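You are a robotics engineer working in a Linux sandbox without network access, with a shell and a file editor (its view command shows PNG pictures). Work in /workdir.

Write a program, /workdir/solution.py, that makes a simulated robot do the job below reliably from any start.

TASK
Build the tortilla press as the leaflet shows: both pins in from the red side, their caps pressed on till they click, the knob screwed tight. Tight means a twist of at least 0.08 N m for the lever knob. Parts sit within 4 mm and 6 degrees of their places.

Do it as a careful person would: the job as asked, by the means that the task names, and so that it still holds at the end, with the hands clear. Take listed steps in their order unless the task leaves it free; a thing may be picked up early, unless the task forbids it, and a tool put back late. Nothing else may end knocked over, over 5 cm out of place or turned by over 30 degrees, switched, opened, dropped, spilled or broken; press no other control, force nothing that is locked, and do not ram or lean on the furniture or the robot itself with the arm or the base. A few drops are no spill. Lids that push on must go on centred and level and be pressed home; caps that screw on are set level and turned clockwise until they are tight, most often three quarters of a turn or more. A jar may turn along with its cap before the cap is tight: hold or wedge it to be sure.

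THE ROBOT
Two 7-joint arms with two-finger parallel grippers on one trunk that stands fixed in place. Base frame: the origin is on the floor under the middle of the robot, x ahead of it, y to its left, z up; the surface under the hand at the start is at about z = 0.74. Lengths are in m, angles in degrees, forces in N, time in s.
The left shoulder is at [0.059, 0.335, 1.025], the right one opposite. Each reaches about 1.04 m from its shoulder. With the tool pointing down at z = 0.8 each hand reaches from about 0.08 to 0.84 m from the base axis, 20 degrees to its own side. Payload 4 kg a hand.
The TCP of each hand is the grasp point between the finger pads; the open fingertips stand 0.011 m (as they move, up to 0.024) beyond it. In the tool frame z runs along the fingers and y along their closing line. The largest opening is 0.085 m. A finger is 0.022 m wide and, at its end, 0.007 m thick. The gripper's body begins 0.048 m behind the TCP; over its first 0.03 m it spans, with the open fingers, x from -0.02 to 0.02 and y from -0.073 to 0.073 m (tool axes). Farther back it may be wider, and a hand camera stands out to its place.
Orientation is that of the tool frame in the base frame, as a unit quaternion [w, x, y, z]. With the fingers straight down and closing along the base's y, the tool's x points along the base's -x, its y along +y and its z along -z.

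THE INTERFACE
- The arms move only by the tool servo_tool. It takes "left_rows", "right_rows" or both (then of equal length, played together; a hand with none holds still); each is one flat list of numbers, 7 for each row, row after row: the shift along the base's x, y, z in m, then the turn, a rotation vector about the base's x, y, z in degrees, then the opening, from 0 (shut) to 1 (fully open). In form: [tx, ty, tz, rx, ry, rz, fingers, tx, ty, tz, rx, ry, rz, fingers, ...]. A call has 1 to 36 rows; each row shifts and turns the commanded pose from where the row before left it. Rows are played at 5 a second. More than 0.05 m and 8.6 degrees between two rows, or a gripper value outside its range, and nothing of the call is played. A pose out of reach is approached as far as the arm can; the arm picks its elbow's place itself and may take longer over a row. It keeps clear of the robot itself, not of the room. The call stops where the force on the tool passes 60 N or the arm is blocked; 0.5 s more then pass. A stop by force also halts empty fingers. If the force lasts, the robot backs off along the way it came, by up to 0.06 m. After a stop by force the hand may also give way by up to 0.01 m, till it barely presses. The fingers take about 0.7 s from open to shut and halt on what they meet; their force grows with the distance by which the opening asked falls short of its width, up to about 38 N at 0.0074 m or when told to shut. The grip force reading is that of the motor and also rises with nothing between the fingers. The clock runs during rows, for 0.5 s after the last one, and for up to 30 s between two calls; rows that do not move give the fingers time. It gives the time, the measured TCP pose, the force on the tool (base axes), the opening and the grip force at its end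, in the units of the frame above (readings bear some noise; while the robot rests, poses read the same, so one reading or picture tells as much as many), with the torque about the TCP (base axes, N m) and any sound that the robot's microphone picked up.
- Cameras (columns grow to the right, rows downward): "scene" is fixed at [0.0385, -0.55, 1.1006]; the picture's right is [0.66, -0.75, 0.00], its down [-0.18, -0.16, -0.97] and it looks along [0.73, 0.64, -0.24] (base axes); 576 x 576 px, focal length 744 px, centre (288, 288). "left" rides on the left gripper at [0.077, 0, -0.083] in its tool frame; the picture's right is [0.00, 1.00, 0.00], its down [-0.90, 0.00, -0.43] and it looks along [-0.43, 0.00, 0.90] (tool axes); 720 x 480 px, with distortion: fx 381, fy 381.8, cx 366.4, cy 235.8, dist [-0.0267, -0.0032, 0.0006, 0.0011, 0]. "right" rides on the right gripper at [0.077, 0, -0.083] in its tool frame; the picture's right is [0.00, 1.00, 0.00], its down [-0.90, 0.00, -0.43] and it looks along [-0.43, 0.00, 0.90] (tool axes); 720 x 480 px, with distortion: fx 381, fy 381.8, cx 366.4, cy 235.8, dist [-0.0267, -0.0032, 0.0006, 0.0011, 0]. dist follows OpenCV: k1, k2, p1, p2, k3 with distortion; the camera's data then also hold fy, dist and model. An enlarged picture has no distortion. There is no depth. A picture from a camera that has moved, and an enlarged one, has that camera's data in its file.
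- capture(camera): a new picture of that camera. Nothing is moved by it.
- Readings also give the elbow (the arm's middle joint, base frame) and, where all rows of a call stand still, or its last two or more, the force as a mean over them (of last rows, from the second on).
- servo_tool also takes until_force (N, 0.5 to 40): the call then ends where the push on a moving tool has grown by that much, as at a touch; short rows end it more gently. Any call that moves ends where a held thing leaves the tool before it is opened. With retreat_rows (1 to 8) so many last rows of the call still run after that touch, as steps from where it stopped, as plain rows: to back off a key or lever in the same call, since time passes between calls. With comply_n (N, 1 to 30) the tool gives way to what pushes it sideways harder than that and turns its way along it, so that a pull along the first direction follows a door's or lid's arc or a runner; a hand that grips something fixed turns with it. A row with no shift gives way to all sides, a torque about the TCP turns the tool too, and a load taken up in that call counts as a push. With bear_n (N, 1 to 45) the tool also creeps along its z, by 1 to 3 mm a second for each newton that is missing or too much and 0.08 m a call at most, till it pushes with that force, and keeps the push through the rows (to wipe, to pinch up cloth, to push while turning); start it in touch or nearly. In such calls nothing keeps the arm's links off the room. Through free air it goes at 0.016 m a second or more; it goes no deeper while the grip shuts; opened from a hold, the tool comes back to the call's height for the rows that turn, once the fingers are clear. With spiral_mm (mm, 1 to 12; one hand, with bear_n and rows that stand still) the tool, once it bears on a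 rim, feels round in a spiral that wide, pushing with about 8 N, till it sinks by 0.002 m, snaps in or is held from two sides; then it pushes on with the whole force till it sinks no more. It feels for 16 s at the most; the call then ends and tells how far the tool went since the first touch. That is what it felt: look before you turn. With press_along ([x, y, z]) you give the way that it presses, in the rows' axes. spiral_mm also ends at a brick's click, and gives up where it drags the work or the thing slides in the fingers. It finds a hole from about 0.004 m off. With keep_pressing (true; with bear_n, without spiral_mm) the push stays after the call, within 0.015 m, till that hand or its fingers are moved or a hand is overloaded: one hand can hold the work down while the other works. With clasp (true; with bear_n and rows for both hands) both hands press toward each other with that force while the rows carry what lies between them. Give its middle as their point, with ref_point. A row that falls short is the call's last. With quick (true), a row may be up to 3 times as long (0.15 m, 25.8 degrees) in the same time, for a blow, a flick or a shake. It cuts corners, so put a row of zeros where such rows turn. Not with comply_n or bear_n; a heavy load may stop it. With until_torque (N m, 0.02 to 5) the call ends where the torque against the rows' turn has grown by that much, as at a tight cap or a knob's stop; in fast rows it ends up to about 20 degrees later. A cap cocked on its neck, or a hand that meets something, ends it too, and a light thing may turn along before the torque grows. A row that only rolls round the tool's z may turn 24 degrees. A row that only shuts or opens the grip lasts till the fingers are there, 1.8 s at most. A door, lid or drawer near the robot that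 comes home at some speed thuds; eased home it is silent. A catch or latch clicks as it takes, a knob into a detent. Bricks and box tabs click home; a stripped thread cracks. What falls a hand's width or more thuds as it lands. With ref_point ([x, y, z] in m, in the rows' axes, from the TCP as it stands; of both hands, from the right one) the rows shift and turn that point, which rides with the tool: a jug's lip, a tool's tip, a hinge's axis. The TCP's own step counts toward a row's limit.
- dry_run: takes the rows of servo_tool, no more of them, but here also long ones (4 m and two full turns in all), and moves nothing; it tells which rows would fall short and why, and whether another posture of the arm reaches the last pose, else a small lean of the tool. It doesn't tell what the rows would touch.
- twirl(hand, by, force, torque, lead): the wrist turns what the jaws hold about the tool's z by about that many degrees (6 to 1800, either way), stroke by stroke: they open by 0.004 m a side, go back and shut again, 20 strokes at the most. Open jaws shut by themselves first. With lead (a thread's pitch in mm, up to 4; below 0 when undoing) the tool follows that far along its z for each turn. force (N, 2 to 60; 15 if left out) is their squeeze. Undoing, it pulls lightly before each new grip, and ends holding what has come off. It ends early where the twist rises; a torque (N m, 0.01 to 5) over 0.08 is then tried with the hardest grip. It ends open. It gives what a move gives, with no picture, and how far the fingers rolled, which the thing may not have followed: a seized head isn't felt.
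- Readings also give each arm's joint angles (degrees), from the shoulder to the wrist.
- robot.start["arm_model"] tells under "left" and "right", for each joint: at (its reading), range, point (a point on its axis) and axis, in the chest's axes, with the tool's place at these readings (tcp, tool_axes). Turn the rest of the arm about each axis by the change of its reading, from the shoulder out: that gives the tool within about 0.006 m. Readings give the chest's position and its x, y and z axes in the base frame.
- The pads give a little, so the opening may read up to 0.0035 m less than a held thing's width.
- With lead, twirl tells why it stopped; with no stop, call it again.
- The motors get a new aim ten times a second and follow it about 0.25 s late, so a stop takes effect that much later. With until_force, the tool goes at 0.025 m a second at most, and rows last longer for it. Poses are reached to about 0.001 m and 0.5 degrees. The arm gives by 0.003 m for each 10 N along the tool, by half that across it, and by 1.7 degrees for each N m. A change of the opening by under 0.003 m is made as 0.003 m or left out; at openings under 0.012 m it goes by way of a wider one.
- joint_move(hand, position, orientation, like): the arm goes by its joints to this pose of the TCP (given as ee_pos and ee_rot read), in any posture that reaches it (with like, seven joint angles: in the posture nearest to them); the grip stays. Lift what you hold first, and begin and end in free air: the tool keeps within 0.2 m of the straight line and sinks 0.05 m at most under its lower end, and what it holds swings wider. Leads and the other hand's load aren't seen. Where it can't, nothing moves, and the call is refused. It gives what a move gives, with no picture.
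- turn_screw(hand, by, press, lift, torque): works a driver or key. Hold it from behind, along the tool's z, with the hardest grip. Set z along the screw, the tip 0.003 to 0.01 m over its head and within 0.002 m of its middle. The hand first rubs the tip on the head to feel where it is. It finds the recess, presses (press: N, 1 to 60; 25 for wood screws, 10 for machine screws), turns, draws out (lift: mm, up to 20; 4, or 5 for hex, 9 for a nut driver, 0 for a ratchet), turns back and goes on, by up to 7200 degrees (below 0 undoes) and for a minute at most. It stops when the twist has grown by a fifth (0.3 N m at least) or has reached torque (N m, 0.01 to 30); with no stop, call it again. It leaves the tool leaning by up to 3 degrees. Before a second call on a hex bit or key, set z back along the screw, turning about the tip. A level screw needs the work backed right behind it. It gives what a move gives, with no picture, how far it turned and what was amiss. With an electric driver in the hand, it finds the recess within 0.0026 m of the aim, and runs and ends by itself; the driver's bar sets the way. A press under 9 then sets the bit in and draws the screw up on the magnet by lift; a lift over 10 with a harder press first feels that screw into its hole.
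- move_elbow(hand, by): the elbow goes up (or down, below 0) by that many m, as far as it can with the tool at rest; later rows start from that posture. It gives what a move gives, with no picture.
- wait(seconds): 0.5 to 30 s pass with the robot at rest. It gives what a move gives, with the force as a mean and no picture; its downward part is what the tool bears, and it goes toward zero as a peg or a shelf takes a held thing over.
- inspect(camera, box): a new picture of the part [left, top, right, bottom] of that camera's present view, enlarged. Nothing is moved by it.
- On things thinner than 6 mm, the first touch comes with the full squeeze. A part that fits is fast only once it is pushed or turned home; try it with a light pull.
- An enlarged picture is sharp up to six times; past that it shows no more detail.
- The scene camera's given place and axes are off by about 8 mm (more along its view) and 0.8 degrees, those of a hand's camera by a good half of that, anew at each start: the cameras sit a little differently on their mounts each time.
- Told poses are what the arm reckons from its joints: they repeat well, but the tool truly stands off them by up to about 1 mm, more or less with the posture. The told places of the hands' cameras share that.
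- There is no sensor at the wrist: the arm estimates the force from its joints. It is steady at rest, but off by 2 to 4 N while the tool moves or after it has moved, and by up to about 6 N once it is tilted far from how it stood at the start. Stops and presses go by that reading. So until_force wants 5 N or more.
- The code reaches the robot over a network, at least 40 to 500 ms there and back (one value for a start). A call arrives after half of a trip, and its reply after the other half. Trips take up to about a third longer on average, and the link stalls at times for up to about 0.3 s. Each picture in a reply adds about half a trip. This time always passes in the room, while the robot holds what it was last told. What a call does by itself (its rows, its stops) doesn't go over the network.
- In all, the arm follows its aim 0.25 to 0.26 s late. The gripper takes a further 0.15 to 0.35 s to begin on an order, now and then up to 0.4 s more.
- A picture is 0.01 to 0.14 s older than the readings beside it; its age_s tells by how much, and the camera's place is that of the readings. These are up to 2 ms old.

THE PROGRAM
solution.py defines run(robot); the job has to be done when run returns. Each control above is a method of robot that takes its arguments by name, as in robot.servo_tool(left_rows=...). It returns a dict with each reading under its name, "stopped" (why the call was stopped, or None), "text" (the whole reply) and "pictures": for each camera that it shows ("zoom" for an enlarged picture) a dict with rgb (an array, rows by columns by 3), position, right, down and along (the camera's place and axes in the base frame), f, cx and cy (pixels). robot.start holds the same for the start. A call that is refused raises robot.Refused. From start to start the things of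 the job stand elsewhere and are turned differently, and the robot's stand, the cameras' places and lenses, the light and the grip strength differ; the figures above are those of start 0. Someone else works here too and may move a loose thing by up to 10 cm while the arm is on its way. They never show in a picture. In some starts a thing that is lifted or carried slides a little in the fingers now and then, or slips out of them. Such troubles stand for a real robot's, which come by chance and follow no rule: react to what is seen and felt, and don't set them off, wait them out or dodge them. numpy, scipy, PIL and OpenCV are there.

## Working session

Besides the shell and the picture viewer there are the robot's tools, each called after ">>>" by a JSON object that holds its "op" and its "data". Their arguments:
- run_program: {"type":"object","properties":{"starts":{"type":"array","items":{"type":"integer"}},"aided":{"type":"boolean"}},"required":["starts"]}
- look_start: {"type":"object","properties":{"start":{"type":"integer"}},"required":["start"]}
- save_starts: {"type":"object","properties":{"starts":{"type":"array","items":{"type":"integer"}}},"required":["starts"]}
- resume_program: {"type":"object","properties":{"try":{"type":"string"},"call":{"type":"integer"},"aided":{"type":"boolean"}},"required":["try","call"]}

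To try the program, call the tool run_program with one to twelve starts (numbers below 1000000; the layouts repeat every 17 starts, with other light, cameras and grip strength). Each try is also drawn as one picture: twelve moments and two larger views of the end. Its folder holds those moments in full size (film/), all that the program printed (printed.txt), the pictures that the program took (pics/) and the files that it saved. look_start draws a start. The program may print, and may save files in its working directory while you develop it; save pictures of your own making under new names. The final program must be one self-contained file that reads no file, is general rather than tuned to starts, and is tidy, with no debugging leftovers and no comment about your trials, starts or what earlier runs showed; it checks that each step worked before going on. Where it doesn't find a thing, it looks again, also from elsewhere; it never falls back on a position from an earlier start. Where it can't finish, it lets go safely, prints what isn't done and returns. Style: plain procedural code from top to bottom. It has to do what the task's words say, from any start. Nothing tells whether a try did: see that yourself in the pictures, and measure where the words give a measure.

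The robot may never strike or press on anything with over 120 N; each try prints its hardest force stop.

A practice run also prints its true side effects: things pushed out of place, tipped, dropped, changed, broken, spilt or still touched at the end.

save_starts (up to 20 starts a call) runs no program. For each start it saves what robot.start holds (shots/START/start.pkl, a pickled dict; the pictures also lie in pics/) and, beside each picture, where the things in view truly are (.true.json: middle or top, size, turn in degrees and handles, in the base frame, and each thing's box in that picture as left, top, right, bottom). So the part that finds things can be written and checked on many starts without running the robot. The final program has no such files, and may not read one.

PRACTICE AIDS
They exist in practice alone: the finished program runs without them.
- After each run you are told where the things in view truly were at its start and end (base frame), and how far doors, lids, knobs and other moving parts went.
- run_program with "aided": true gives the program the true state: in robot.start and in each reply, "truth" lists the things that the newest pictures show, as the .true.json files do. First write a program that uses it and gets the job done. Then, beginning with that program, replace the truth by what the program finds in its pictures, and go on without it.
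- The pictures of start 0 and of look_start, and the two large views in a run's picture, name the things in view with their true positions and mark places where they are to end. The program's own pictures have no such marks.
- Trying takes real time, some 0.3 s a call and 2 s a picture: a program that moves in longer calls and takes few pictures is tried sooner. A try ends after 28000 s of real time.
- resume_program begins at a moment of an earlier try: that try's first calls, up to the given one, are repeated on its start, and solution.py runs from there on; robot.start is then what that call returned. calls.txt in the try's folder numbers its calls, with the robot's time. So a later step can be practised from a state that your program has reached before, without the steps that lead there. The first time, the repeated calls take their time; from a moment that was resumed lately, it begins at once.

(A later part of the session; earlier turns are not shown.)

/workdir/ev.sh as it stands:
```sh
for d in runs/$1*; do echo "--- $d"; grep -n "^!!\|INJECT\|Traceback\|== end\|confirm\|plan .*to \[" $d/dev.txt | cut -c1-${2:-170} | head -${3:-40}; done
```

>>> {"op": "run_program", "data": {"starts": [31,32,33,34,35,36,37,38,39,40,41,42]}}

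```text
start 31: the program ran to its end; ended at 1120 s after 485 calls; force stops 0; side effects: none; picture: runs/025_start31/film.png
truly, at the start (base frame, m): press base middle [0.71, 0.07, 0.761], turned -90.0 degrees; short press post middle [0.78, -0.13, 0.785], turned -90.0 degrees; short press post middle [0.725, -0.13, 0.785], turned -90.0 degrees; tall press post middle [0.78, -0.21, 0.8], turned -90.0 degrees; tall press post middle [0.725, -0.21, 0.8], turned -90.0 degrees; press plate middle [0.725, 0.326, 0.772], turned -90.0 degrees; press lever middle [0.59, 0.282, 0.766], turned -90.0 degrees; hinge pin middle [0.61, -0.121, 0.77], turned -90.0 degrees; hinge pin middle [0.61, -0.176, 0.77], turned -90.0 degrees; pin cap middle [0.649, -0.241, 0.768], turned -90.0 degrees; pin cap middle [0.584, -0.241, 0.768], turned -90.0 degrees; lever knob middle [0.58, -0.045, 0.766], turned -90.0 degrees; parts holder middle [0.68, -0.18, 0.76], turned -90.0 degrees; press kit board middle [0.68, 0.07, 0.744], turned -90.0 degrees
truly, at the end (base frame, m): press base middle [0.71, 0.07, 0.761], turned -90.0 degrees; short press post middle [0.731, 0.168, 0.789], turned -90.0 degrees; short press post middle [0.689, 0.168, 0.789], turned -91.0 degrees; tall press post middle [0.731, -0.028, 0.804], turned -90.0 degrees; tall press post middle [0.689, -0.028, 0.804], turned -90.0 degrees; press plate middle [0.71, 0.091, 0.798], turned -90.0 degrees; press lever middle [0.709, 0.087, 0.84], turned -90.0 degrees; hinge pin middle [0.709, 0.168, 0.807], turned -91.0 degrees; hinge pin middle [0.71, -0.028, 0.833], turned -89.0 degrees; pin cap middle [0.75, -0.028, 0.833], turned -89.0 degrees; pin cap middle [0.749, 0.167, 0.807], turned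 -91.0 degrees; lever knob middle [0.71, 0.201, 0.864], turned -90.0 degrees

start 32: the program ran to its end; ended at 1170 s after 446 calls; force stops 0; side effects: none; picture: runs/025_start32/film.png
truly, at the start (base frame, m): press base middle [0.71, 0.07, 0.761], turned -90.0 degrees; short press post middle [0.78, -0.13, 0.785], turned -90.0 degrees; short press post middle [0.725, -0.13, 0.785], turned -90.0 degrees; tall press post middle [0.78, -0.21, 0.8], turned -90.0 degrees; tall press post middle [0.725, -0.21, 0.8], turned -90.0 degrees; press plate middle [0.725, 0.326, 0.772], turned -90.0 degrees; press lever middle [0.59, 0.282, 0.766], turned -90.0 degrees; hinge pin middle [0.61, -0.121, 0.77], turned -90.0 degrees; hinge pin middle [0.61, -0.176, 0.77], turned -90.0 degrees; pin cap middle [0.649, -0.241, 0.768], turned -90.0 degrees; pin cap middle [0.584, -0.241, 0.768], turned -90.0 degrees; lever knob middle [0.58, -0.045, 0.766], turned -90.0 degrees; parts holder middle [0.68, -0.18, 0.76], turned -90.0 degrees; press kit board middle [0.68, 0.07, 0.744], turned -90.0 degrees
truly, at the end (base frame, m): press base middle [0.71, 0.07, 0.761], turned -90.0 degrees; short press post middle [0.731, 0.168, 0.789], turned -90.0 degrees; short press post middle [0.689, 0.168, 0.789], turned -90.0 degrees; tall press post middle [0.731, -0.028, 0.804], turned -90.0 degrees; tall press post middle [0.689, -0.028, 0.804], turned -90.0 degrees; press plate middle [0.71, 0.092, 0.798], turned -90.0 degrees; press lever middle [0.711, 0.086, 0.84], turned -90.0 degrees; hinge pin middle [0.709, 0.168, 0.807], turned -90.0 degrees; hinge pin middle [0.709, -0.028, 0.833], turned -90.0 degrees; pin cap middle [0.749, -0.028,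 0.833], turned -90.0 degrees; pin cap middle [0.749, 0.168, 0.807], turned -90.0 degrees; lever knob middle [0.712, 0.2, 0.864], turned -78.0 degrees

start 33: the program ran to its end; ended at 1307 s after 524 calls; force stops 0; side effects: none; picture: runs/025_start33/film.png
truly, at the start (base frame, m): press base middle [0.719, 0.059, 0.761], turned -92.0 degrees; short press post middle [0.783, -0.143, 0.785], turned -92.0 degrees; short press post middle [0.728, -0.141, 0.785], turned -92.0 degrees; tall press post middle [0.78, -0.223, 0.8], turned -92.0 degrees; tall press post middle [0.725, -0.221, 0.8], turned -92.0 degrees; press plate middle [0.741, 0.315, 0.772], turned -92.0 degrees; press lever middle [0.605, 0.274, 0.766], turned -92.0 degrees; hinge pin middle [0.613, -0.129, 0.77], turned -92.0 degrees; hinge pin middle [0.612, -0.184, 0.77], turned -92.0 degrees; pin cap middle [0.648, -0.25, 0.768], turned -92.0 degrees; pin cap middle [0.583, -0.248, 0.768], turned -92.0 degrees; lever knob middle [0.585, -0.052, 0.766], turned -92.0 degrees; parts holder middle [0.681, -0.19, 0.76], turned -92.0 degrees; press kit board middle [0.689, 0.06, 0.744], turned -92.0 degrees
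truly, at the end (base frame, m): press base middle [0.719, 0.059, 0.761], turned -92.0 degrees; short press post middle [0.742, 0.156, 0.789], turned -92.0 degrees; short press post middle [0.7, 0.158, 0.789], turned -93.0 degrees; tall press post middle [0.737, -0.04, 0.804], turned -92.0 degrees; tall press post middle [0.695, -0.038, 0.804], turned 88.0 degrees; press plate middle [0.719, 0.08, 0.798], turned -92.0 degrees; press lever middle [0.719, 0.076, 0.84], turned -92.0 degrees; hinge pin middle [0.721, 0.157, 0.807], turned -93.0 degrees; hinge pin middle [0.715, -0.039, 0.833], turned -92.0 degrees; pin cap middle [0.755, -0.04, 0.833], turned -92.0 degrees; pin cap middle [0.761, 0.155, 0.807], turned -93.0 degrees; lever knob middle [0.723, 0.19, 0.864], turned -82.0 degrees

start 34: the program ran to its end; ended at 1081 s after 454 calls; force stops 0; side effects: none; picture: runs/025_start34/film.png
truly, at the start (base frame, m): press base middle [0.712, 0.07, 0.761], turned -89.0 degrees; short press post middle [0.785, -0.129, 0.785], turned -89.0 degrees; short press post middle [0.73, -0.13, 0.785], turned -89.0 degrees; tall press post middle [0.786, -0.209, 0.8], turned -89.0 degrees; tall press post middle [0.731, -0.21, 0.8], turned -89.0 degrees; press plate middle [0.724, 0.327, 0.772], turned -89.0 degrees; press lever middle [0.59, 0.28, 0.766], turned -89.0 degrees; hinge pin middle [0.615, -0.122, 0.77], turned -89.0 degrees; hinge pin middle [0.616, -0.177, 0.77], turned -89.0 degrees; pin cap middle [0.656, -0.242, 0.768], turned -89.0 degrees; pin cap middle [0.591, -0.242, 0.768], turned -89.0 degrees; lever knob middle [0.584, -0.047, 0.766], turned -89.0 degrees; parts holder middle [0.686, -0.18, 0.76], turned -89.0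 degrees; press kit board middle [0.682, 0.07, 0.744], turned -89.0 degrees
truly, at the end (base frame, m): press base middle [0.712, 0.07, 0.761], turned -89.0 degrees; short press post middle [0.732, 0.168, 0.789], turned -89.0 degrees; short press post middle [0.69, 0.168, 0.789], turned -90.0 degrees; tall press post middle [0.735, -0.028, 0.804], turned -89.0 degrees; tall press post middle [0.693, -0.029, 0.804], turned -89.0 degrees; press plate middle [0.712, 0.091, 0.798], turned -89.0 degrees; press lever middle [0.712, 0.087, 0.84], turned -89.0 degrees; hinge pin middle [0.71, 0.168, 0.807], turned -90.0 degrees; hinge pin middle [0.713, -0.028, 0.833], turned -89.0 degrees; pin cap middle [0.753, -0.027, 0.833], turned -89.0 degrees; pin cap middle [0.75, 0.168, 0.807], turned -90.0 degrees; lever knob middle [0.711, 0.201, 0.864], turned -89.0 degrees

start 35: the program ran to its end; ended at 1389 s after 548 calls; force stops 0; side effects: tp pin1 on the floor; picture: runs/025_start35/film.png
truly, at the start (base frame, m): press base middle [0.71, 0.07, 0.761], turned -90.0 degrees; short press post middle [0.78, -0.13, 0.785], turned -90.0 degrees; short press post middle [0.725, -0.13, 0.785], turned -90.0 degrees; tall press post middle [0.78, -0.21, 0.8], turned -90.0 degrees; tall press post middle [0.725, -0.21, 0.8], turned -90.0 degrees; press plate middle [0.725, 0.326, 0.772], turned -90.0 degrees; press lever middle [0.59, 0.282, 0.766], turned -90.0 degrees; hinge pin middle [0.61, -0.121, 0.77], turned -90.0 degrees; hinge pin middle [0.61, -0.176, 0.77], turned -90.0 degrees; pin cap middle [0.649, -0.241, 0.768], turned -90.0 degrees; pin cap middle [0.584, -0.241, 0.768], turned -90.0 degrees; lever knob middle [0.58,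 -0.045, 0.766], turned -90.0 degrees; parts holder middle [0.68, -0.18, 0.76], turned -90.0 degrees; press kit board middle [0.68, 0.07, 0.744], turned -90.0 degrees
truly, at the end (base frame, m): press base middle [0.71, 0.07, 0.761], turned -90.0 degrees; short press post middle [0.731, 0.168, 0.789], turned -90.0 degrees; short press post middle [0.689, 0.168, 0.789], turned -90.0 degrees; tall press post middle [0.731, -0.028, 0.804], turned -90.0 degrees; tall press post middle [0.689, -0.028, 0.804], turned -89.0 degrees; press plate middle [0.71, 0.091, 0.798], turned -90.0 degrees; press lever middle [0.711, 0.086, 0.84], turned -90.0 degrees; hinge pin middle [0.71, 0.169, 0.807], turned -90.0 degrees; hinge pin middle [0.47, -0.125, 0.007], turned 82.0 degrees; pin cap middle [0.737, -0.27, 0.76], turned -69.0 degrees; pin cap middle [0.75, 0.168, 0.807], turned -90.0 degrees; lever knob middle [0.58, -0.045, 0.766], turned -90.0 degrees
Giving up, as the pin 2 is not found again. Not done: pin 2, cap 2, knob.

start 36: the program ran to its end; ended at 1000 s after 445 calls; force stops 0; side effects: none; picture: runs/025_start36/film.png
truly, at the start (base frame, m): press base middle [0.71, 0.07, 0.761], turned -90.0 degrees; short press post middle [0.78, -0.13, 0.785], turned -90.0 degrees; short press post middle [0.725, -0.13, 0.785], turned -90.0 degrees; tall press post middle [0.78, -0.21, 0.8], turned -90.0 degrees; tall press post middle [0.725, -0.21, 0.8], turned -90.0 degrees; press plate middle [0.725, 0.326, 0.772], turned -90.0 degrees; press lever middle [0.59, 0.282, 0.766], turned -90.0 degrees; hinge pin middle [0.61, -0.121, 0.77], turned -90.0 degrees; hinge pin middle [0.61, -0.176, 0.77], turned -90.0 degrees; pin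 cap middle [0.649, -0.241, 0.768], turned -90.0 degrees; pin cap middle [0.584, -0.241, 0.768], turned -90.0 degrees; lever knob middle [0.58, -0.045, 0.766], turned -90.0 degrees; press kit board middle [0.68, 0.07, 0.744], turned -90.0 degrees; parts holder middle [0.68, -0.18, 0.76], turned -90.0 degrees
truly, at the end (base frame, m): press base middle [0.71, 0.07, 0.761], turned -90.0 degrees; short press post middle [0.731, 0.168, 0.789], turned -90.0 degrees; short press post middle [0.689, 0.168, 0.789], turned -90.0 degrees; tall press post middle [0.731, -0.028, 0.804], turned -90.0 degrees; tall press post middle [0.689, -0.028, 0.804], turned -91.0 degrees; press plate middle [0.711, 0.092, 0.798], turned -90.0 degrees; press lever middle [0.712, 0.086, 0.84], turned -90.0 degrees; hinge pin middle [0.71, 0.168, 0.807], turned -91.0 degrees; hinge pin middle [0.71, -0.029, 0.833], turned -91.0 degrees; pin cap middle [0.75, -0.029, 0.833], turned -91.0 degrees; pin cap middle [0.75, 0.168, 0.807], turned -91.0 degrees; lever knob middle [0.712, 0.201, 0.864], turned -92.0 degrees

start 37: the program ran to its end; ended at 1224 s after 534 calls; force stops 0; side effects: none; picture: runs/025_start37/film.png
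truly, at the start (base frame, m): press base middle [0.708, 0.062, 0.761], turned -90.0 degrees; short press post middle [0.779, -0.138, 0.785], turned -90.0 degrees; short press post middle [0.724, -0.138, 0.785], turned -90.0 degrees; tall press post middle [0.779, -0.218, 0.8], turned -90.0 degrees; tall press post middle [0.724, -0.218, 0.8], turned -90.0 degrees; press plate middle [0.723, 0.318, 0.772], turned -90.0 degrees; press lever middle [0.588, 0.273, 0.766], turned -90.0 degrees; hinge pin middle [0.609, -0.129, 0.77], turned -90.0 degrees; hinge pin middle [0.609, -0.184, 0.77], turned -90.0 degrees; pin cap middle [0.648, -0.249, 0.768], turned -90.0 degrees; pin cap middle [0.583, -0.249, 0.768], turned -90.0 degrees; lever knob middle [0.578, -0.054, 0.766], turned -90.0 degrees; parts holder middle [0.679, -0.188, 0.76], turned -90.0 degrees; press kit board middle [0.678, 0.062, 0.744], turned -90.0 degrees
truly, at the end (base frame, m): press base middle [0.708, 0.062, 0.761], turned -90.0 degrees; short press post middle [0.729, 0.16, 0.789], turned -90.0 degrees; short press post middle [0.687, 0.16, 0.789], turned -90.0 degrees; tall press post middle [0.73, -0.036, 0.804], turned -90.0 degrees; tall press post middle [0.687, -0.036, 0.804], turned -91.0 degrees; press plate middle [0.708, 0.084, 0.798], turned -90.0 degrees; press lever middle [0.709, 0.079, 0.84], turned -90.0 degrees; hinge pin middle [0.707, 0.16, 0.807], turned -90.0 degrees; hinge pin middle [0.708, -0.036, 0.833], turned -89.0 degrees; pin cap middle [0.748, -0.036, 0.833], turned -89.0 degrees; pin cap middle [0.747, 0.16, 0.807], turned -90.0 degrees; lever knob middle [0.708, 0.194, 0.864], turned -81.0 degrees

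start 38: the program ran to its end; ended at 1045 s after 455 calls; force stops 0; side effects: none; picture: runs/025_start38/film.png
truly, at the start (base frame, m): press base middle [0.71, 0.07, 0.761], turned -90.0 degrees; short press post middle [0.78, -0.13, 0.785], turned -90.0 degrees; short press post middle [0.725, -0.13, 0.785], turned -90.0 degrees; tall press post middle [0.78, -0.21, 0.8], turned -90.0 degrees; tall press post middle [0.725, -0.21, 0.8], turned -90.0 degrees; press plate middle [0.725, 0.326, 0.772], turned -90.0 degrees; press lever middle [0.59, 0.282, 0.766], turned -90.0 degrees; hinge pin middle [0.61, -0.121, 0.77], turned -90.0 degrees; hinge pin middle [0.61, -0.176, 0.77], turned -90.0 degrees; pin cap middle [0.649, -0.241, 0.768], turned -90.0 degrees; pin cap middle [0.584, -0.241, 0.768], turned -90.0 degrees; lever knob middle [0.58, -0.045, 0.766], turned -90.0 degrees; press kit board middle [0.68, 0.07, 0.744], turned -90.0 degrees; parts holder middle [0.68, -0.18, 0.76], turned -90.0 degrees
truly, at the end (base frame, m): press base middle [0.71, 0.07, 0.761], turned -90.0 degrees; short press post middle [0.731, 0.168, 0.789], turned -90.0 degrees; short press post middle [0.689, 0.168, 0.789], turned -90.0 degrees; tall press post middle [0.731, -0.028, 0.804], turned -91.0 degrees; tall press post middle [0.689, -0.028, 0.804], turned -90.0 degrees; press plate middle [0.71, 0.091, 0.798], turned -90.0 degrees; press lever middle [0.711, 0.087, 0.84], turned -90.0 degrees; hinge pin middle [0.709, 0.167, 0.807], turned -90.0 degrees; hinge pin middle [0.71, -0.028, 0.833], turned -90.0 degrees; pin cap middle [0.75, -0.028, 0.833], turned -90.0 degrees; pin cap middle [0.749, 0.167, 0.807], turned -90.0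 degrees; lever knob middle [0.711, 0.201, 0.864], turned -90.0 degrees

start 39: the program ran to its end; ended at 1615 s after 634 calls; force stops 0; side effects: none; picture: runs/025_start39/film.png
truly, at the start (base frame, m): press base middle [0.712, 0.034, 0.761], turned -90.0 degrees; short press post middle [0.782, -0.166, 0.785], turned -90.0 degrees; short press post middle [0.727, -0.166, 0.785], turned -90.0 degrees; tall press post middle [0.782, -0.246, 0.8], turned -90.0 degrees; tall press post middle [0.727, -0.246, 0.8], turned -90.0 degrees; press plate middle [0.727, 0.291, 0.772], turned -90.0 degrees; press lever middle [0.592, 0.246, 0.766], turned -90.0 degrees; hinge pin middle [0.613, -0.157, 0.77], turned -90.0 degrees; hinge pin middle [0.613, -0.212, 0.77], turned -90.0 degrees; pin cap middle [0.651, -0.277, 0.768], turned -90.0 degrees; pin cap middle [0.586, -0.277, 0.768], turned -90.0 degrees; lever knob middle [0.582, -0.081, 0.766], turned -90.0 degrees; parts holder middle [0.682, -0.216, 0.76], turned -90.0 degrees; press kit board middle [0.682, 0.034, 0.744], turned -90.0 degrees
truly, at the end (base frame, m): press base middle [0.712, 0.034, 0.761], turned -90.0 degrees; short press post middle [0.733, 0.132, 0.789], turned -90.0 degrees; short press post middle [0.691, 0.132, 0.789], turned -90.0 degrees; tall press post middle [0.733, -0.064, 0.804], turned -90.0 degrees; tall press post middle [0.691, -0.064, 0.804], turned -90.0 degrees; press plate middle [0.712, 0.055, 0.798], turned -91.0 degrees; press lever middle [0.712, 0.05, 0.84], turned -90.0 degrees; hinge pin middle [0.711, 0.131, 0.807], turned -90.0 degrees; hinge pin middle [0.711, -0.064, 0.833], turned -90.0 degrees; pin cap middle [0.751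, -0.063, 0.833], turned 90.0 degrees; pin cap middle [0.751, 0.131, 0.807], turned -90.0 degrees; lever knob middle [0.712, 0.165, 0.864], turned -88.0 degrees

start 40: the program ran to its end; ended at 973 s after 444 calls; force stops 0; side effects: none; picture: runs/025_start40/film.png
truly, at the start (base frame, m): press base middle [0.71, 0.07, 0.761], turned -90.0 degrees; short press post middle [0.78, -0.13, 0.785], turned -90.0 degrees; short press post middle [0.725, -0.13, 0.785], turned -90.0 degrees; tall press post middle [0.78, -0.21, 0.8], turned -90.0 degrees; tall press post middle [0.725, -0.21, 0.8], turned -90.0 degrees; press plate middle [0.725, 0.326, 0.772], turned -90.0 degrees; press lever middle [0.59, 0.282, 0.766], turned -90.0 degrees; hinge pin middle [0.61, -0.121, 0.77], turned -90.0 degrees; hinge pin middle [0.61, -0.176, 0.77], turned -90.0 degrees; pin cap middle [0.649, -0.241, 0.768], turned -90.0 degrees; pin cap middle [0.584, -0.241, 0.768], turned -90.0 degrees; lever knob middle [0.58, -0.045, 0.766], turned -90.0 degrees; parts holder middle [0.68, -0.18, 0.76], turned -90.0 degrees; press kit board middle [0.68, 0.07, 0.744], turned -90.0 degrees
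truly, at the end (base frame, m): press base middle [0.71, 0.07, 0.761], turned -90.0 degrees; short press post middle [0.731, 0.168, 0.789], turned -90.0 degrees; short press post middle [0.689, 0.168, 0.789], turned -90.0 degrees; tall press post middle [0.731, -0.028, 0.804], turned -91.0 degrees; tall press post middle [0.689, -0.028, 0.804], turned -91.0 degrees; press plate middle [0.71, 0.092, 0.798], turned -90.0 degrees; press lever middle [0.711, 0.087, 0.84], turned -90.0 degrees; hinge pin middle [0.709, 0.169, 0.807], turned -90.0 degrees; hinge pin middle [0.71, -0.028, 0.833], turned -90.0 degrees; pin cap middle [0.75, -0.028, 0.833], turned -90.0 degrees; pin cap middle [0.749, 0.168, 0.807], turned -90.0 degrees; lever knob middle [0.711, 0.201, 0.864], turned -78.0 degrees

start 41: the program ran to its end; ended at 1022 s after 477 calls; force stops 0; side effects: none; picture: runs/025_start41/film.png
truly, at the start (base frame, m): press base middle [0.71, 0.07, 0.761], turned -90.0 degrees; short press post middle [0.78, -0.13, 0.785], turned -90.0 degrees; short press post middle [0.725, -0.13, 0.785], turned -90.0 degrees; tall press post middle [0.78, -0.21, 0.8], turned -90.0 degrees; tall press post middle [0.725, -0.21, 0.8], turned -90.0 degrees; press plate middle [0.725, 0.326, 0.772], turned -90.0 degrees; press lever middle [0.59, 0.282, 0.766], turned -90.0 degrees; hinge pin middle [0.61, -0.121, 0.77], turned -90.0 degrees; hinge pin middle [0.61, -0.176, 0.77], turned -90.0 degrees; pin cap middle [0.649, -0.241, 0.768], turned -90.0 degrees; pin cap middle [0.584, -0.241, 0.768], turned -90.0 degrees; lever knob middle [0.58, -0.045, 0.766], turned -90.0 degrees; parts holder middle [0.68, -0.18, 0.76], turned -90.0 degrees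; press kit board middle [0.68, 0.07, 0.744], turned -90.0 degrees
truly, at the end (base frame, m): press base middle [0.71, 0.07, 0.761], turned -90.0 degrees; short press post middle [0.731, 0.168, 0.789], turned -90.0 degrees; short press post middle [0.689, 0.168, 0.789], turned -91.0 degrees; tall press post middle [0.731, -0.028, 0.804], turned -90.0 degrees; tall press post middle [0.689, -0.028, 0.804], turned -90.0 degrees; press plate middle [0.709, 0.091, 0.798], turned -90.0 degrees; press lever middle [0.711, 0.086, 0.84], turned -90.0 degrees; hinge pin middle [0.709, 0.168, 0.807], turned -91.0 degrees; hinge pin middle [0.71, -0.029, 0.833], turned -90.0 degrees; pin cap middle [0.75, -0.029, 0.833], turned -90.0 degrees; pin cap middle [0.749, 0.168, 0.807], turned -91.0 degrees; lever knob middle [0.712, 0.2, 0.864], turned -79.0 degrees

start 42: the program ran to its end; ended at 971 s after 454 calls; force stops 0; side effects: none; picture: runs/025_start42/film.png
truly, at the start (base frame, m): press base middle [0.711, 0.047, 0.761], turned -90.0 degrees; short press post middle [0.781, -0.153, 0.785], turned -90.0 degrees; short press post middle [0.726, -0.153, 0.785], turned -90.0 degrees; tall press post middle [0.782, -0.233, 0.8], turned -90.0 degrees; tall press post middle [0.727, -0.233, 0.8], turned -90.0 degrees; press plate middle [0.726, 0.304, 0.772], turned -90.0 degrees; press lever middle [0.591, 0.259, 0.766], turned -90.0 degrees; hinge pin middle [0.612, -0.144, 0.77], turned -90.0 degrees; hinge pin middle [0.612, -0.199, 0.77], turned -90.0 degrees; pin cap middle [0.651, -0.264, 0.768], turned -90.0 degrees; pin cap middle [0.586, -0.264, 0.768], turned -90.0 degrees; lever knob middle [0.581, -0.068, 0.766],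 turned -90.0 degrees; parts holder middle [0.682, -0.203, 0.76], turned -90.0 degrees; press kit board middle [0.681, 0.047, 0.744], turned -90.0 degrees
truly, at the end (base frame, m): press base middle [0.711, 0.047, 0.761], turned -90.0 degrees; short press post middle [0.732, 0.146, 0.789], turned -90.0 degrees; short press post middle [0.69, 0.146, 0.789], turned -90.0 degrees; tall press post middle [0.733, -0.051, 0.804], turned -90.0 degrees; tall press post middle [0.691, -0.051, 0.804], turned -90.0 degrees; press plate middle [0.712, 0.069, 0.798], turned -90.0 degrees; press lever middle [0.712, 0.064, 0.84], turned -90.0 degrees; hinge pin middle [0.71, 0.146, 0.807], turned -91.0 degrees; hinge pin middle [0.712, -0.051, 0.833], turned -90.0 degrees; pin cap middle [0.752, -0.051, 0.833], turned -90.0 degrees; pin cap middle [0.75, 0.145, 0.807], turned -91.0 degrees; lever knob middle [0.712, 0.178, 0.864], turned -92.0 degrees
```

```bash
cd /workdir; cp -r src src_025; sh ev.sh 025 150 30; grep -h "askew" runs/025*/dev.txt | awk '{print $2,$3}' | tr '\n' ';'
```

```text
--- runs/025_start31
227:!! Starting afresh, as the plate is not where it was.
272:    confirm plate True at [689.4, 308.3, 749.0, 0.1, 0.3, -0.1] zaxis [ 0.01 -0.    1.  ]
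773:== end 485 cpu 88
--- runs/025_start32
713:== end 446 cpu 71
--- runs/025_start33
198:!! Starting afresh, as the tall post 2 slipped out of the right hand.
244:    confirm tall post 2 True at [706.9, -143.7, 778.6, -111.4, -48.0, 105.6] zaxis [-0.98 -0.15 -0.11]
753:!! Trying again, as the left hand cannot reach its place.
821:== end 523 cpu 94
--- runs/025_start34
717:== end 453 cpu 62
--- runs/025_start35
359:!! Starting afresh, as the cap 1 has slid too far in the fingers.
413:    confirm cap 1 True at [586.4, 83.1, 756.5, -50.9, 75.0, 15.9] zaxis [ 0.72  0.7  -0.01]
584:!! Starting afresh, as the pin 2 is not where it was.
639:    confirm pin 2 False at [627.4, 23.5, 781.5, 71.7, 73.8, -65.8] zaxis [ 0.03 -1.   -0.09]
750:    confirm pin 2 False at [631.1, -38.4, 807.3, -76.2, 62.5, 58.3] zaxis [ 0.02  1.   -0.05]
751:!! Trying again, as the pin 2 is not found again.
804:    confirm pin 2 False at [629.2, -21.5, 782.4, -80.4, 53.9, 50.6] zaxis [ 0.01  1.   -0.04]
854:    confirm pin 2 False at [634.4, 88.1, 783.8, 71.9, 73.5, -65.8] zaxis [ 0.02 -1.   -0.09]
918:!! Giving up, as the pin 2 is not found again. Not done: pin 2, cap 2, knob.
925:== end 546 cpu 330
--- runs/025_start36
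716:== end 444 cpu 71
--- runs/025_start37
284:!! Starting afresh, as the pin 1 slipped out of the right hand.
327:    confirm pin 1 True at [578.2, -126.8, 769.2, 0.5, 89.7, -0.5] zaxis [ 1.   -0.01  0.01]
344:!! Starting afresh, as the pin 1 slipped out of the right hand.
385:    confirm pin 1 True at [577.5, -127.5, 769.2, -0.7, 89.7, 0.7] zaxis [1.   0.02 0.  ]
833:== end 531 cpu 83
--- runs/025_start38
723:== end 454 cpu 68
--- runs/025_start39
287:!! Starting afresh, as the pin 1 slipped out of the right hand.
332:    confirm pin 1 True at [584.5, -104.6, 757.7, -4.8, 95.2, -13.8] zaxis [ 0.99 -0.11 -0.09]
334:    plan pin 1 right 7 pick [630.5, -114.4, 776.2] z [-0.06  0.22 -0.97] to [592.2, 85.1, 757.9, 72.9, 72.9, -66.8] z [ 0.    0.09 -1.  ]
651:!! Starting afresh, as the cap 2 slipped out of the right hand.
693:    confirm cap 2 True at [631.8, -275.5, 761.3, 113.6, -24.1, -114.3] zaxis [-1.   -0.    0.01]
719:!! Starting afresh, as the right hand cannot reach its place.
770:    confirm cap 2 True at [590.4, 45.5, 756.6, -35.1, 85.0, 35.1] zaxis [ 0.71  0.71 -0.  ]
968:== end 632 cpu 98
--- runs/025_start40
715:== end 444 cpu 77
--- runs/025_start41
780:== end 476 cpu 86
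--- runs/025_start42
731:== end 452 cpu 67
plate 1.5;lever 5.5;lever 1.1;plate 1.4;lever 8.3;lever 2.0;plate 1.5;lever 8.5;lever 8.4;lever 0.3;plate 1.5;lever 3.0;lever 0.4;plate 0.6;plate 1.6;lever 4.8;lever 2.0;plate 1.1;lever 8.3;lever 1.4;plate 1.7;lever 6.8;lever 0.8;plate 1.8;lever 6.8;lever 0.7;plate 0.9;lever 6.9;lever 1.0;plate 1.4;lever 8.8;lever 1.4;plate 1.4;lever 4.8;lever 1.1;
```

```bash
cd /workdir && awk '/== mount pin 2/{f=1} f' runs/025_start35/dev.txt | grep -v "inspect\|capture" | head -70 | cut -c1-200
```

```text
== mount pin 2 after call 344
    plan pin 2 right 20 pick [524.3, -171.8, 786.8] z [ 0.43 -0.01 -0.9 ] to PLACE z [ 0.42 -0.   -0.91]
  [345] 657s r [606.1, -17.9, 1000.4] F[4.4, 2.1, -2.8] w31.6
  [346] 662s r [524.0, -172.2, 1000.5] F[2.4, 0.3, -0.3] w31.6 q[35, 13, 11, 107, 13, 38, -34]
  [347] 664s r [524.5, -171.8, 836.1] F[2.3, 0.1, 0.9] w31.6
    settle holder 0.44 at [648.0, -181.8, 747.8, -0.0, -0.0, -1.5]
    settle holder 0.46 at [648.0, -181.9, 747.8, -0.0, -0.0, -1.5]
    settle holder 0.49 at [648.1, -179.3, 747.9, 0.0, -0.0, -1.5]
    settle pin 2 0.05 at [546.0, -172.8, 769.7, 1.1, 89.7, -1.1]
!! Starting afresh, as the pin 2 is not where it was.
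  [349] 666s l [708.6, 44.6, 924.6] F[-0.1, 0.0, -1.0] w34.0
  [350] 668s r [525.0, -171.6, 866.4] F[1.9, -0.1, -1.5] w31.6
  [351] 669s l [682.6, 55.9, 999.0] F[-2.3, -0.1, -0.1] w34.0
  [352] 674s l [419.9, 500.4, 999.9] F[3.1, 0.1, 1.2] w34.0 q[-50, 1, -11, 123, -32, 36, 63]
  [353] 676s l [420.3, 500.1, 999.7] F[3.2, 0.1, 1.2] w34.0
  [354] 678s r [493.0, -171.2, 953.3] F[3.0, -0.6, 0.7] w85.3
  [356] 680s r [492.9, -170.6, 999.9] F[2.9, -0.5, -0.6] w85.3
  [357] 688s r [519.4, -327.5, 999.9] F[4.8, 1.9, -2.6] w85.3 q[-74, 57, -74, 102, -8, 48, 91]
  [358] 690s r [519.1, -327.3, 886.9] F[4.6, 2.7, -0.8] w85.3
  [360] 692s r [518.6, -327.3, 1000.1] F[4.7, 1.6, -2.5] w85.3
  [361] 696s r [420.0, -499.7, 999.9] F[2.4, -0.3, -1.1] w85.3 q[-52, 1, -13, 123, -32, 36, 63]
  [362] 698s r [419.9, -499.8, 999.9] F[2.2, -0.4, -1.1] w85.3
  [363] 699s l [420.3, 500.1, 999.7] F[-0.5, 0.3, 1.4] w84.8
  [364] 704s l [461.6, -35.6, 1000.0] F[0.1, 1.7, -0.2] w84.8 q[0, 28, -44, 136, 1, -42, 20]
  [365] 706s l [462.3, -34.9, 869.2] F[0.9, -1.2, -0.1] w84.8
    settle base 0.89 at [711.7, 70.8, 774.0, 0.0, -0.0, 0.0]
    settle holder 0.62 at [648.6, -182.1, 748.0, -0.0, 0.0, -1.6]
    settle holder 0.62 at [648.8, -182.2, 747.8, -0.0, 0.0, -1.6]
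    settle holder 0.62 at [648.9, -182.2, 747.8, -0.0, 0.0, -1.5]
    settle holder 0.62 at [648.8, -182.2, 747.8, -0.0, 0.0, -1.5]
    settle pin 2 0.01 at [549.1, -173.9, 770.5, -0.6, 92.1, 0.6]
    hunt pin 2 60 0 0 cpu 73
    hunt pin 2 60 12 0 cpu 74
    hunt pin 2 60 25 1 cpu 76
    settle pin 2 0.03 at [531.6, -94.9, 751.0, 64.4, 84.2, -79.9]
    hunt pin 2 180 0 0 cpu 83
    hunt pin 2 180 12 2 cpu 89
    settle pin 2 0.56 at [626.9, -35.3, 779.7, -67.0, 64.6, 74.2]
  [367] 734s l [462.2, -33.8, 1000.3] F[0.0, -0.1, -1.6] w84.8
  REFUSED joint_move it found no way there; nothing moved
  [368] 739s l [420.6, 500.7, 1000.6] F[0.4, -0.7, -0.8] w84.8 q[-109, 33, -99, 122, 41, 39, -10]
  [369] 740s l [420.6, 500.0, 1000.5] F[0.4, -0.5, -0.7] w84.8
  [370] 745s r [541.0, -4.7, 968.8] F[2.6, -0.5, -0.5] w85.3 q[30, 29, -22, 93, 47, 48, -77]
  [372] 747s r [540.3, -5.0, 1000.0] F[0.4, 0.3, -1.0] w85.3
  [373] 755s r [568.1, -160.7, 1000.3] F[3.8, 2.1, -1.7] w85.3 q[-54, 60, -79, 106, 6, 26, 67]
  [374] 757s r [567.4, -159.7, 900.7] F[5.0, 0.9, -1.6] w85.3
  [376] 759s r [567.2, -159.2, 1000.5] F[4.9, 1.2, -3.7] w85.3
  [377] 764s r [419.5, -500.6, 1000.0] F[2.1, 2.0, -0.6] w85.3 q[-51, 1, -11, 123, -33, 36, 64]
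  [378] 765s r [420.2, -499.7, 1000.0] F[1.8, 0.5, -0.8] w85.3
  [379] 767s l [420.6, 500.0, 1000.5] F[-0.4, 0.2, 1.3] w84.8
  [380] 771s l [511.0, 131.9, 1000.5] F[0.3, 0.9, 0.5] w84.8 q[-44, 32, -54, 136, 50, -31, 0]
  [381] 773s l [511.3, 133.0, 883.4] F[-1.6, -0.8, -2.5] w84.8
    settle pin 2 0.46 at [625.5, 25.4, 785.3, 72.9, 76.0, -65.0]
    hunt pin 2 18 0 0 cpu 91
    settle pin 2 0.45 at [625.2, 24.3, 785.9, 74.4, 78.5, -62.8]
    hunt pin 2 18 20 0 cpu 93
    settle pin 2 0.45 at [625.2, 23.1, 785.9, 75.3, 80.0, -61.6]
    settle pin 2 0.44 at [627.4, 23.5, 781.5, 71.7, 73.8, -65.8]
    confirm pin 2 False at [627.4, 23.5, 781.5, 71.7, 73.8, -65.8] zaxis [ 0.03 -1.   -0.09]
    hunt pin 2 180 25 2 cpu 99
  [383] 785s l [511.9, 133.3, 1000.0] F[0.0, 1.1, -0.6] w84.8
  [384] 790s l [597.0, 71.0, 1000.2] F[0.4, -1.2, 0.0] w84.8 q[36, 25, 3, 91, 23, 41, -48]
  [385] 792s l [596.1, 71.9, 954.9] F[-0.2, -0.5, 0.7] w84.8
  [387] 794s l [595.5, 72.5, 999.8] F[0.7, 0.0, 0.4] w84.8
  [388] 801s l [624.7, 228.2, 999.7] F[-0.3, -0.1, -0.3] w84.8 q[-54, 64, -77, 92, 7, 40, 72]
  [389] 803s l [624.8, 227.0, 888.0] F[-1.9, 0.1, 0.7] w84.8
  [391] 805s l [624.5, 226.6, 1001.1] F[-0.1, 0.4, -0.5] w84.8
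  [392] 809s l [419.4, 499.6, 999.9] F[-0.5, 0.6, 1.7] w84.8 q[-50, 1, -10, 123, -32, 36, 63]
  [393] 811s l [420.2, 500.2, 999.7] F[-0.1, 1.9, 0.8] w84.8
  [394] 812s r [420.5, -499.4, 1000.0] F[1.3, -0.5, 0.1] w85.3
```

```bash
cd /workdir && awk '/== mount cap 1/{f=1} /== mount lever/{f=0} f' runs/025_start35/dev.txt | head -150 | cut -c1-220
```

```text
== mount cap 1 after call 184
    plan cap 1 right 20 pick [587.2, -240.2, 788.7] z [ 0.34 -0.   -0.94] to PLACE z [ 0.34  0.38 -0.86]
  [185] 330s r [587.1, -239.9, 838.7] F[2.1, 0.2, 0.6] w31.3 q[12, 34, -1, 107, 14, 20, -25]
  [186] inspect right
    settle holder 0.8 at [682.2, -178.8, 748.0, 0.0, -0.0, 0.0]
    settle holder 0.86 at [681.4, -178.9, 747.9, 0.0, -0.0, 0.0]
    settle cap 1 0.92 at [576.3, -240.4, 767.7, -0.1, 90.0, 0.2]
  [187] 332s r [587.1, -240.1, 826.5] F[1.8, -0.1, 0.4] w31.3
  [188] 334s r [587.2, -240.1, 787.4] F[1.7, -0.1, 1.6] w31.3
    feel left 1.0
  [189] capture right
    settle holder 0.85 at [681.1, -179.2, 748.1, -0.0, -0.0, 0.3]
    settle holder 0.84 at [682.0, -179.3, 747.9, -0.0, -0.0, 0.1]
    settle cap 1 0.75 at [575.9, -240.9, 767.7, -0.8, 90.1, 0.8]
  [190] 336s r [587.3, -240.2, 787.7] F[1.5, -0.2, 1.7] w20.8
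  [191] 338s r [587.4, -240.0, 811.7] F[1.6, 0.3, -2.7] w21.3
  [192] 346s r [780.5, 159.9, 827.1] F[3.3, 0.7, -0.7] w20.0 q[29, 75, -10, 23, 1, 53, -34] heard: thud, thud, thud
  [193] 348s l [589.5, 297.3, 999.8] F[0.3, 1.9, -2.0] w84.8
  [194] 351s l [739.8, 316.2, 1000.5] F[-1.2, 0.2, -0.5] w84.8 q[-39, 82, -76, 39, 0, 82, 90]
  [195] 353s l [739.7, 316.2, 854.8] F[-3.0, -0.2, -0.5] w84.8
  [196] capture left
    settle base 0.86 at [710.6, 71.0, 773.9, 0.0, -0.0, -0.2]
    settle base 0.85 at [710.6, 71.1, 774.0, 0.0, -0.0, -0.1]
  [197] inspect right
  [198] inspect left
    settle base 0.93 at [710.6, 70.8, 773.9, -0.0, 0.0, -0.2]
    settle cap 1 0.79 inhand [-3.7, -1.8, 2.7, -8.3, 19.2, -0.0]
    joint cap 1 inhand [-4.5, -1.3, 2.8, -8.7, 19.1, 0.0] base [710.7, 71.5, 774.2, 0.1, 0.0, -0.2]
!! Starting afresh, as the cap 1 has slid too far in the fingers.
  [199] 357s l [739.6, 316.9, 884.4] F[-1.0, 1.0, -1.7] w84.8
  [200] 362s r [586.1, 84.2, 805.2] F[3.6, 0.5, 0.6] w20.0 q[32, 48, -6, 102, 17, -10, -7]
  [201] capture right
    settle cap 1 0.9 inhand [-3.1, -1.1, 2.3, -8.9, 20.7, -0.1]
  [202] 364s r [585.7, 84.8, 793.6] F[4.5, 0.4, -0.5] w20.0
  [203] 366s r [586.3, 84.8, 776.1] F[4.2, 1.1, 0.1] w20.0
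    feel left 0.4
  [204] 367s r [586.1, 84.8, 775.8] F[4.2, 1.1, 0.0] w31.6
  [205] 369s r [586.2, 84.3, 820.8] F[4.2, 1.7, -2.5] w31.6
  [206] 371s r [586.3, 83.9, 1000.1] F[2.8, 0.3, -0.6] w31.6
  [207] 375s r [419.6, -499.7, 1000.1] F[3.0, 0.7, -1.1] w31.6 q[-48, 1, -8, 123, -32, 36, 63]
  [208] 377s r [419.9, -499.6, 1000.1] F[2.8, 0.9, -1.1] w31.6
  [209] 378s l [739.6, 316.8, 999.8] F[-0.5, 0.0, 0.0] w84.8
  [210] 386s l [506.1, 90.8, 1000.2] F[-0.8, -1.0, 0.7] w84.8 q[52, 15, 17, 107, 22, 37, -52]
  [211] 388s l [506.7, 90.8, 954.9] F[-0.1, 0.4, 0.7] w84.8
  [212] capture left
  [213] 390s l [506.9, 91.3, 1000.3] F[-0.1, 1.2, 0.8] w84.8
  [214] 398s l [534.6, 246.8, 1000.6] F[-0.1, 0.7, -1.2] w84.8 q[-67, 60, -80, 107, 2, 36, 76]
  [215] 400s l [534.7, 247.0, 887.2] F[0.4, 1.2, 1.2] w84.8
  [216] capture left
  [217] 402s l [535.1, 247.4, 999.9] F[-0.8, 1.9, -1.8] w84.8
  [218] 406s l [419.4, 500.1, 999.9] F[-0.4, -0.1, -1.1] w84.8 q[-54, 1, -14, 123, -33, 36, 64]
  [219] 407s l [420.9, 500.1, 999.7] F[-0.2, -0.5, 0.4] w84.8
  [220] 409s r [420.4, -500.4, 999.8] F[1.9, 0.6, -0.7] w85.3
  [221] 414s r [477.1, -45.1, 999.8] F[5.2, 1.1, -3.1] w85.3 q[-22, 29, -51, 140, 19, -38, 16]
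  [222] 416s r [476.5, -44.9, 868.9] F[3.4, 1.5, -1.5] w85.3
  [223] capture right
    settle base 0.88 at [711.5, 71.4, 774.1, 0.0, 0.0, -0.0]
    settle base 0.88 at [711.5, 71.4, 774.1, 0.0, 0.0, 0.0]
    settle holder 0.3 at [682.1, -178.9, 748.0, 0.0, 0.0, 0.3]
    settle holder 0.42 at [674.0, -182.1, 748.0, -0.0, 0.0, -1.6]
    settle holder 0.63 at [648.0, -180.1, 748.2, -0.0, -0.0, -1.9]
    settle cap 1 0.58 at [585.0, 82.9, 757.5, -54.8, 78.1, 17.0]
  [224] 422s r [476.2, -45.1, 1000.6] F[5.4, 2.0, -3.8] w85.3
  [225] 427s r [419.6, -500.4, 999.8] F[2.3, 0.7, -0.8] w85.3 q[-53, 1, -14, 123, -32, 36, 63]
  [226] 428s r [419.9, -499.5, 999.7] F[2.3, 0.5, -1.2] w85.3
  [227] 433s l [506.7, 90.2, 943.4] F[-1.0, 0.5, 0.5] w84.8 q[22, 22, -23, 111, 51, 36, -81]
  [228] inspect left
  [229] 435s l [507.0, 89.8, 1000.8] F[0.4, 1.5, -1.7] w84.8
  [230] 444s l [534.8, 246.9, 999.9] F[1.1, 0.6, -1.0] w84.8 q[-67, 60, -80, 107, 1, 36, 77]
  [231] 445s l [534.7, 245.9, 876.4] F[-1.3, 1.0, 0.5] w84.8
  [232] inspect left
  [233] 448s l [534.5, 245.7, 1000.3] F[-1.9, 0.3, -2.2] w84.8
  [234] 452s l [419.3, 499.4, 999.7] F[-0.3, 0.8, 0.8] w84.8 q[-53, 1, -13, 123, -33, 36, 63]
  [235] 453s l [420.9, 501.1, 1000.4] F[-0.4, 0.1, 0.1] w84.8
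  [236] 455s r [420.6, -499.5, 1000.0] F[1.5, -0.6, -0.6] w85.3
  [237] 460s r [477.0, -45.8, 1000.5] F[4.9, 1.8, -2.9] w85.3 q[-23, 29, -51, 140, 21, -38, 14]
  [238] 462s r [476.0, -45.7, 857.3] F[4.9, 2.3, -1.9] w85.3
  [239] inspect right
    settle cap 1 0.87 at [586.4, 83.1, 756.6, -51.1, 75.4, 15.9]
    hunt cap 1 18 0 8 cpu 47
    settle cap 1 0.88 at [586.4, 83.1, 756.4, -50.4, 75.8, 16.7]
    settle cap 1 0.88 at [586.4, 83.1, 756.5, -50.9, 75.0, 15.9]
    confirm cap 1 True at [586.4, 83.1, 756.5, -50.9, 75.0, 15.9] zaxis [ 0.72  0.7  -0.01]
    is_done cap 1 False
    plan cap 1 right 20 pick [594.1, 90.7, 777.1] z [ 0.24  0.24 -0.94] to PLACE z [ 0.34  0.38 -0.86]
  [240] 467s r [475.7, -45.8, 999.3] F[4.1, 1.8, -3.0] w32.1
  [241] 473s r [594.1, 90.2, 999.8] F[2.4, 0.1, -1.0] w32.1 q[33, 40, -8, 61, 3, 60, 5]
  [242] 475s r [594.0, 91.2, 827.3] F[2.1, 1.3, -0.3] w32.1
  [243] inspect right
    settle cap 1 0.94 at [585.4, 82.5, 756.4, -34.8, 85.3, 34.6]
  [244] 477s r [592.7, 90.2, 815.9] F[2.6, 0.5, -0.4] w32.1
  [245] 479s r [593.1, 90.7, 776.7] F[2.9, 0.2, 0.9] w32.1
    feel left 0.7
  [246] capture right
    settle cap 1 0.88 at [585.2, 82.6, 756.5, -34.8, 85.3, 34.7]
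  [247] 481s r [593.1, 90.8, 776.9] F[2.7, 0.0, 1.0] w19.7
  [248] 483s r [593.0, 91.1, 800.7] F[2.0, 1.0, -1.0] w19.7
  [249] 488s r [781.5, 161.8, 826.9] F[3.0, -0.2, -0.8] w19.7 q[31, 75, 0, 22, -10, 54, -32]
  [250] 489s l [420.7, 500.9, 1000.5] F[1.7, 0.7, 0.3] w84.8
  [251] 494s l [740.1, 316.9, 1000.1] F[-1.9, 0.1, 1.4] w84.8 q[-40, 82, -76, 39, 0, 81, 90]
  [252] 496s l [740.8, 317.6, 855.2] F[-0.7, -0.4, 1.0] w84.8
  [253] capture left
    settle base 0.87 at [711.1, 71.4, 774.1, 0.0, -0.0, 0.1]
    settle base 0.87 at [711.0, 71.4, 774.1, 0.0, -0.0, 0.0]
  [254] inspect right
  [255] inspect left
    settle base 0.96 at [711.3, 71.2, 774.1, 0.0, -0.0, 0.0]
    settle cap 1 0.88 inhand [-1.5, 0.3, -0.3, 0.0, -0.4, 0.0]
    joint cap 1 inhand [-1.5, 0.3, -0.3, -0.0, -0.3, 0.0] base [711.5, 71.6, 774.2, -0.0, -0.1, 0.1]
  [256] 500s r [777.6, 161.6, 825.4] F[4.9, 1.3, -0.4] w19.7
  [257] inspect right
  [258] inspect left
    settle base 0.92 at [711.2, 71.3, 774.2, 0.0, -0.0, -0.0]
    settle cap 1 0.92 inhand [-1.2, 0.2, 0.0, 0.2, -0.4, 0.0]
    joint cap 1 inhand [-1.2, 0.1, -0.0, 0.0, -0.3, 0.0] base [711.6, 71.3, 774.7, -0.0, -0.1, 0.0]
  [259] 502s r [770.9, 161.3, 826.6] F[3.6, 1.1, -0.8] w19.7
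  [260] 504s l [740.9, 318.0, 1000.3] F[-1.2, 0.8, -1.7] w0.0
  [261] 514s l [627.8, 169.3, 999.7] F[-0.7, 0.0, 1.2] w0.0 q[47, 28, 23, 129, -31, -41, 4]
  [262] 516s l [627.7, 169.4, 809.0] F[-0.6, 0.4, 0.6] w0.0
  [263] 518s l [640.6, 169.6, 808.9] F[-0.4, -0.6, 0.4] w0.0
    feel left 0.5
  [264] 519s l [640.4, 169.4, 808.8] F[-0.4, -0.4, 0.3] w0.0 r [768.9, 161.0, 826.4] F[3.5, 1.2, -1.9] w19.7
  [265] 520s l [641.2, 169.5, 809.7] F[-0.1, -0.2, 1.0] w0.0 r [766.5, 161.4, 826.4] F[4.2, 0.4, -2.0] w19.7
  [266] 521s l [640.9, 169.2, 809.2] F[0.6, -0.3, 0.5] w0.0 r [765.0, 161.1, 827.2] F[3.8, -0.2, -2.1] w19.7
  [267] 522s l [639.7, 169.5, 808.1] F[0.7, 0.4, -0.3] w0.0 r [762.6, 161.8, 826.2] F[3.2, -0.4, -2.5] w19.7
  [268] 522s l [640.8, 170.0, 809.3] F[0.4, 2.9, -0.2] w0.0 r [760.1, 160.8, 825.4] F[3.7, 2.0, -2.0] w19.7
  [269] 524s l [640.4, 169.2, 808.7] F[1.3, 2.4, 0.1] w0.0 r [758.7, 161.6, 826.6] F[3.8, 1.2, -2.1] w19.7
  [270] 524s l [640.7, 170.2, 809.7] F[-1.2, 1.5, -0.8] w0.0 r [756.6, 161.2, 826.4] F[3.5, 1.4, -2.0] w19.7
  [271] 525s l [640.4, 169.3, 808.0] F[-1.6, 0.3, -0.1] w0.0 r [754.8, 161.0, 827.3] F[3.8, 1.1, -1.6] w19.7
  [272] 526s l [640.0, 169.0, 809.1] F[-3.1, 0.7, -1.0] w0.0 r [754.2, 160.4, 826.4] F[5.6, 0.8, -0.8] w19.7
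  [273] 527s l [639.6, 169.6, 808.3] F[-2.4, 0.0, -0.2] w0.0 r [753.8, 160.3, 826.1] F[7.8, 0.8, -1.4] w19.7
  [274] 528s l [639.3, 169.9, 808.0] F[-6.2, 0.1, 1.0] w0.0 r [753.3, 160.8, 827.1] F[9.2, 1.0, -1.4] w19.7
  [275] 529s l [639.3, 170.0, 809.1] F[-9.7, 1.0, -1.6] w0.0 r [753.2, 159.6, 826.8] F[13.0, 1.7, -0.9] w19.7
  [276] 530s l [639.6, 169.0, 808.1] F[-13.4, 0.7, 1.6] w0.0 r [753.3, 160.0, 827.1] F[16.4, 1.7, -2.0] w19.7
  [277] 531s l [639.2, 169.7, 808.7] F[-14.9, 1.8, -0.3] w0.0 r [753.1, 160.7, 826.8] F[17.7, 0.0, -1.7] w19.7
  [278] 532s l [639.0, 169.8, 808.1] F[-16.9, 0.6, -0.4] w0.0 r [752.8, 160.2, 827.3] F[20.1, 0.0, -2.4] w19.7
  [279] 533s l [639.3, 169.0, 808.3] F[-21.1, 1.1, -0.9] w0.0 r [752.8, 160.0, 827.1] F[23.3, 0.0, -1.9] w19.7
  [280] 534s l [639.2, 168.8, 807.8] F[-20.2, 0.5, -0.7] w0.0 r [752.6, 160.6, 827.3] F[24.6, 0.4, -2.3] w19.7
  [281] 535s l [639.6, 169.9, 809.2] F[-23.2, 0.0, -1.4] w0.0 r [752.5, 160.4, 826.5] F[27.9, 1.5, -2.1] w19.7 heard: snap
  [282] 537s l [639.3, 169.7, 809.5] F[-2.7, -0.7, -0.2] w0.0 r [752.7, 160.8, 826.4] F[5.2, 0.4, -1.3] w19.7
  [283] 538s l [615.2, 170.0, 810.1] F[1.8, 2.2, 0.9] w0.0
  [284] 539s r [752.2, 161.2, 826.5] F[3.6, 0.9, -0.8] w26.5
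  [285] 541s r [752.3, 141.9, 868.7] F[3.2, 2.4, -0.8] w26.5
  [286] 543s l [615.0, 169.4, 1000.5] F[0.9, 0.7, -2.2] w85.3
  [287] 552s l [725.1, 316.6, 1000.3] F[-1.5, -0.5, 0.0] w85.3 q[-43, 82, -79, 45, 3, 78, 88]
  [288] 555s l [726.2, 316.8, 855.6] F[0.3, 2.6, -1.9] w85.3
  [289] inspect right
  [290] inspect left
    settle base 0.94 at [711.1, 71.2, 774.1, 0.0, -0.0, 0.0]
    settle cap 1 0.87 off [0.6, 0.1, -0.4, -0.1, -0.1, -0.0]
```

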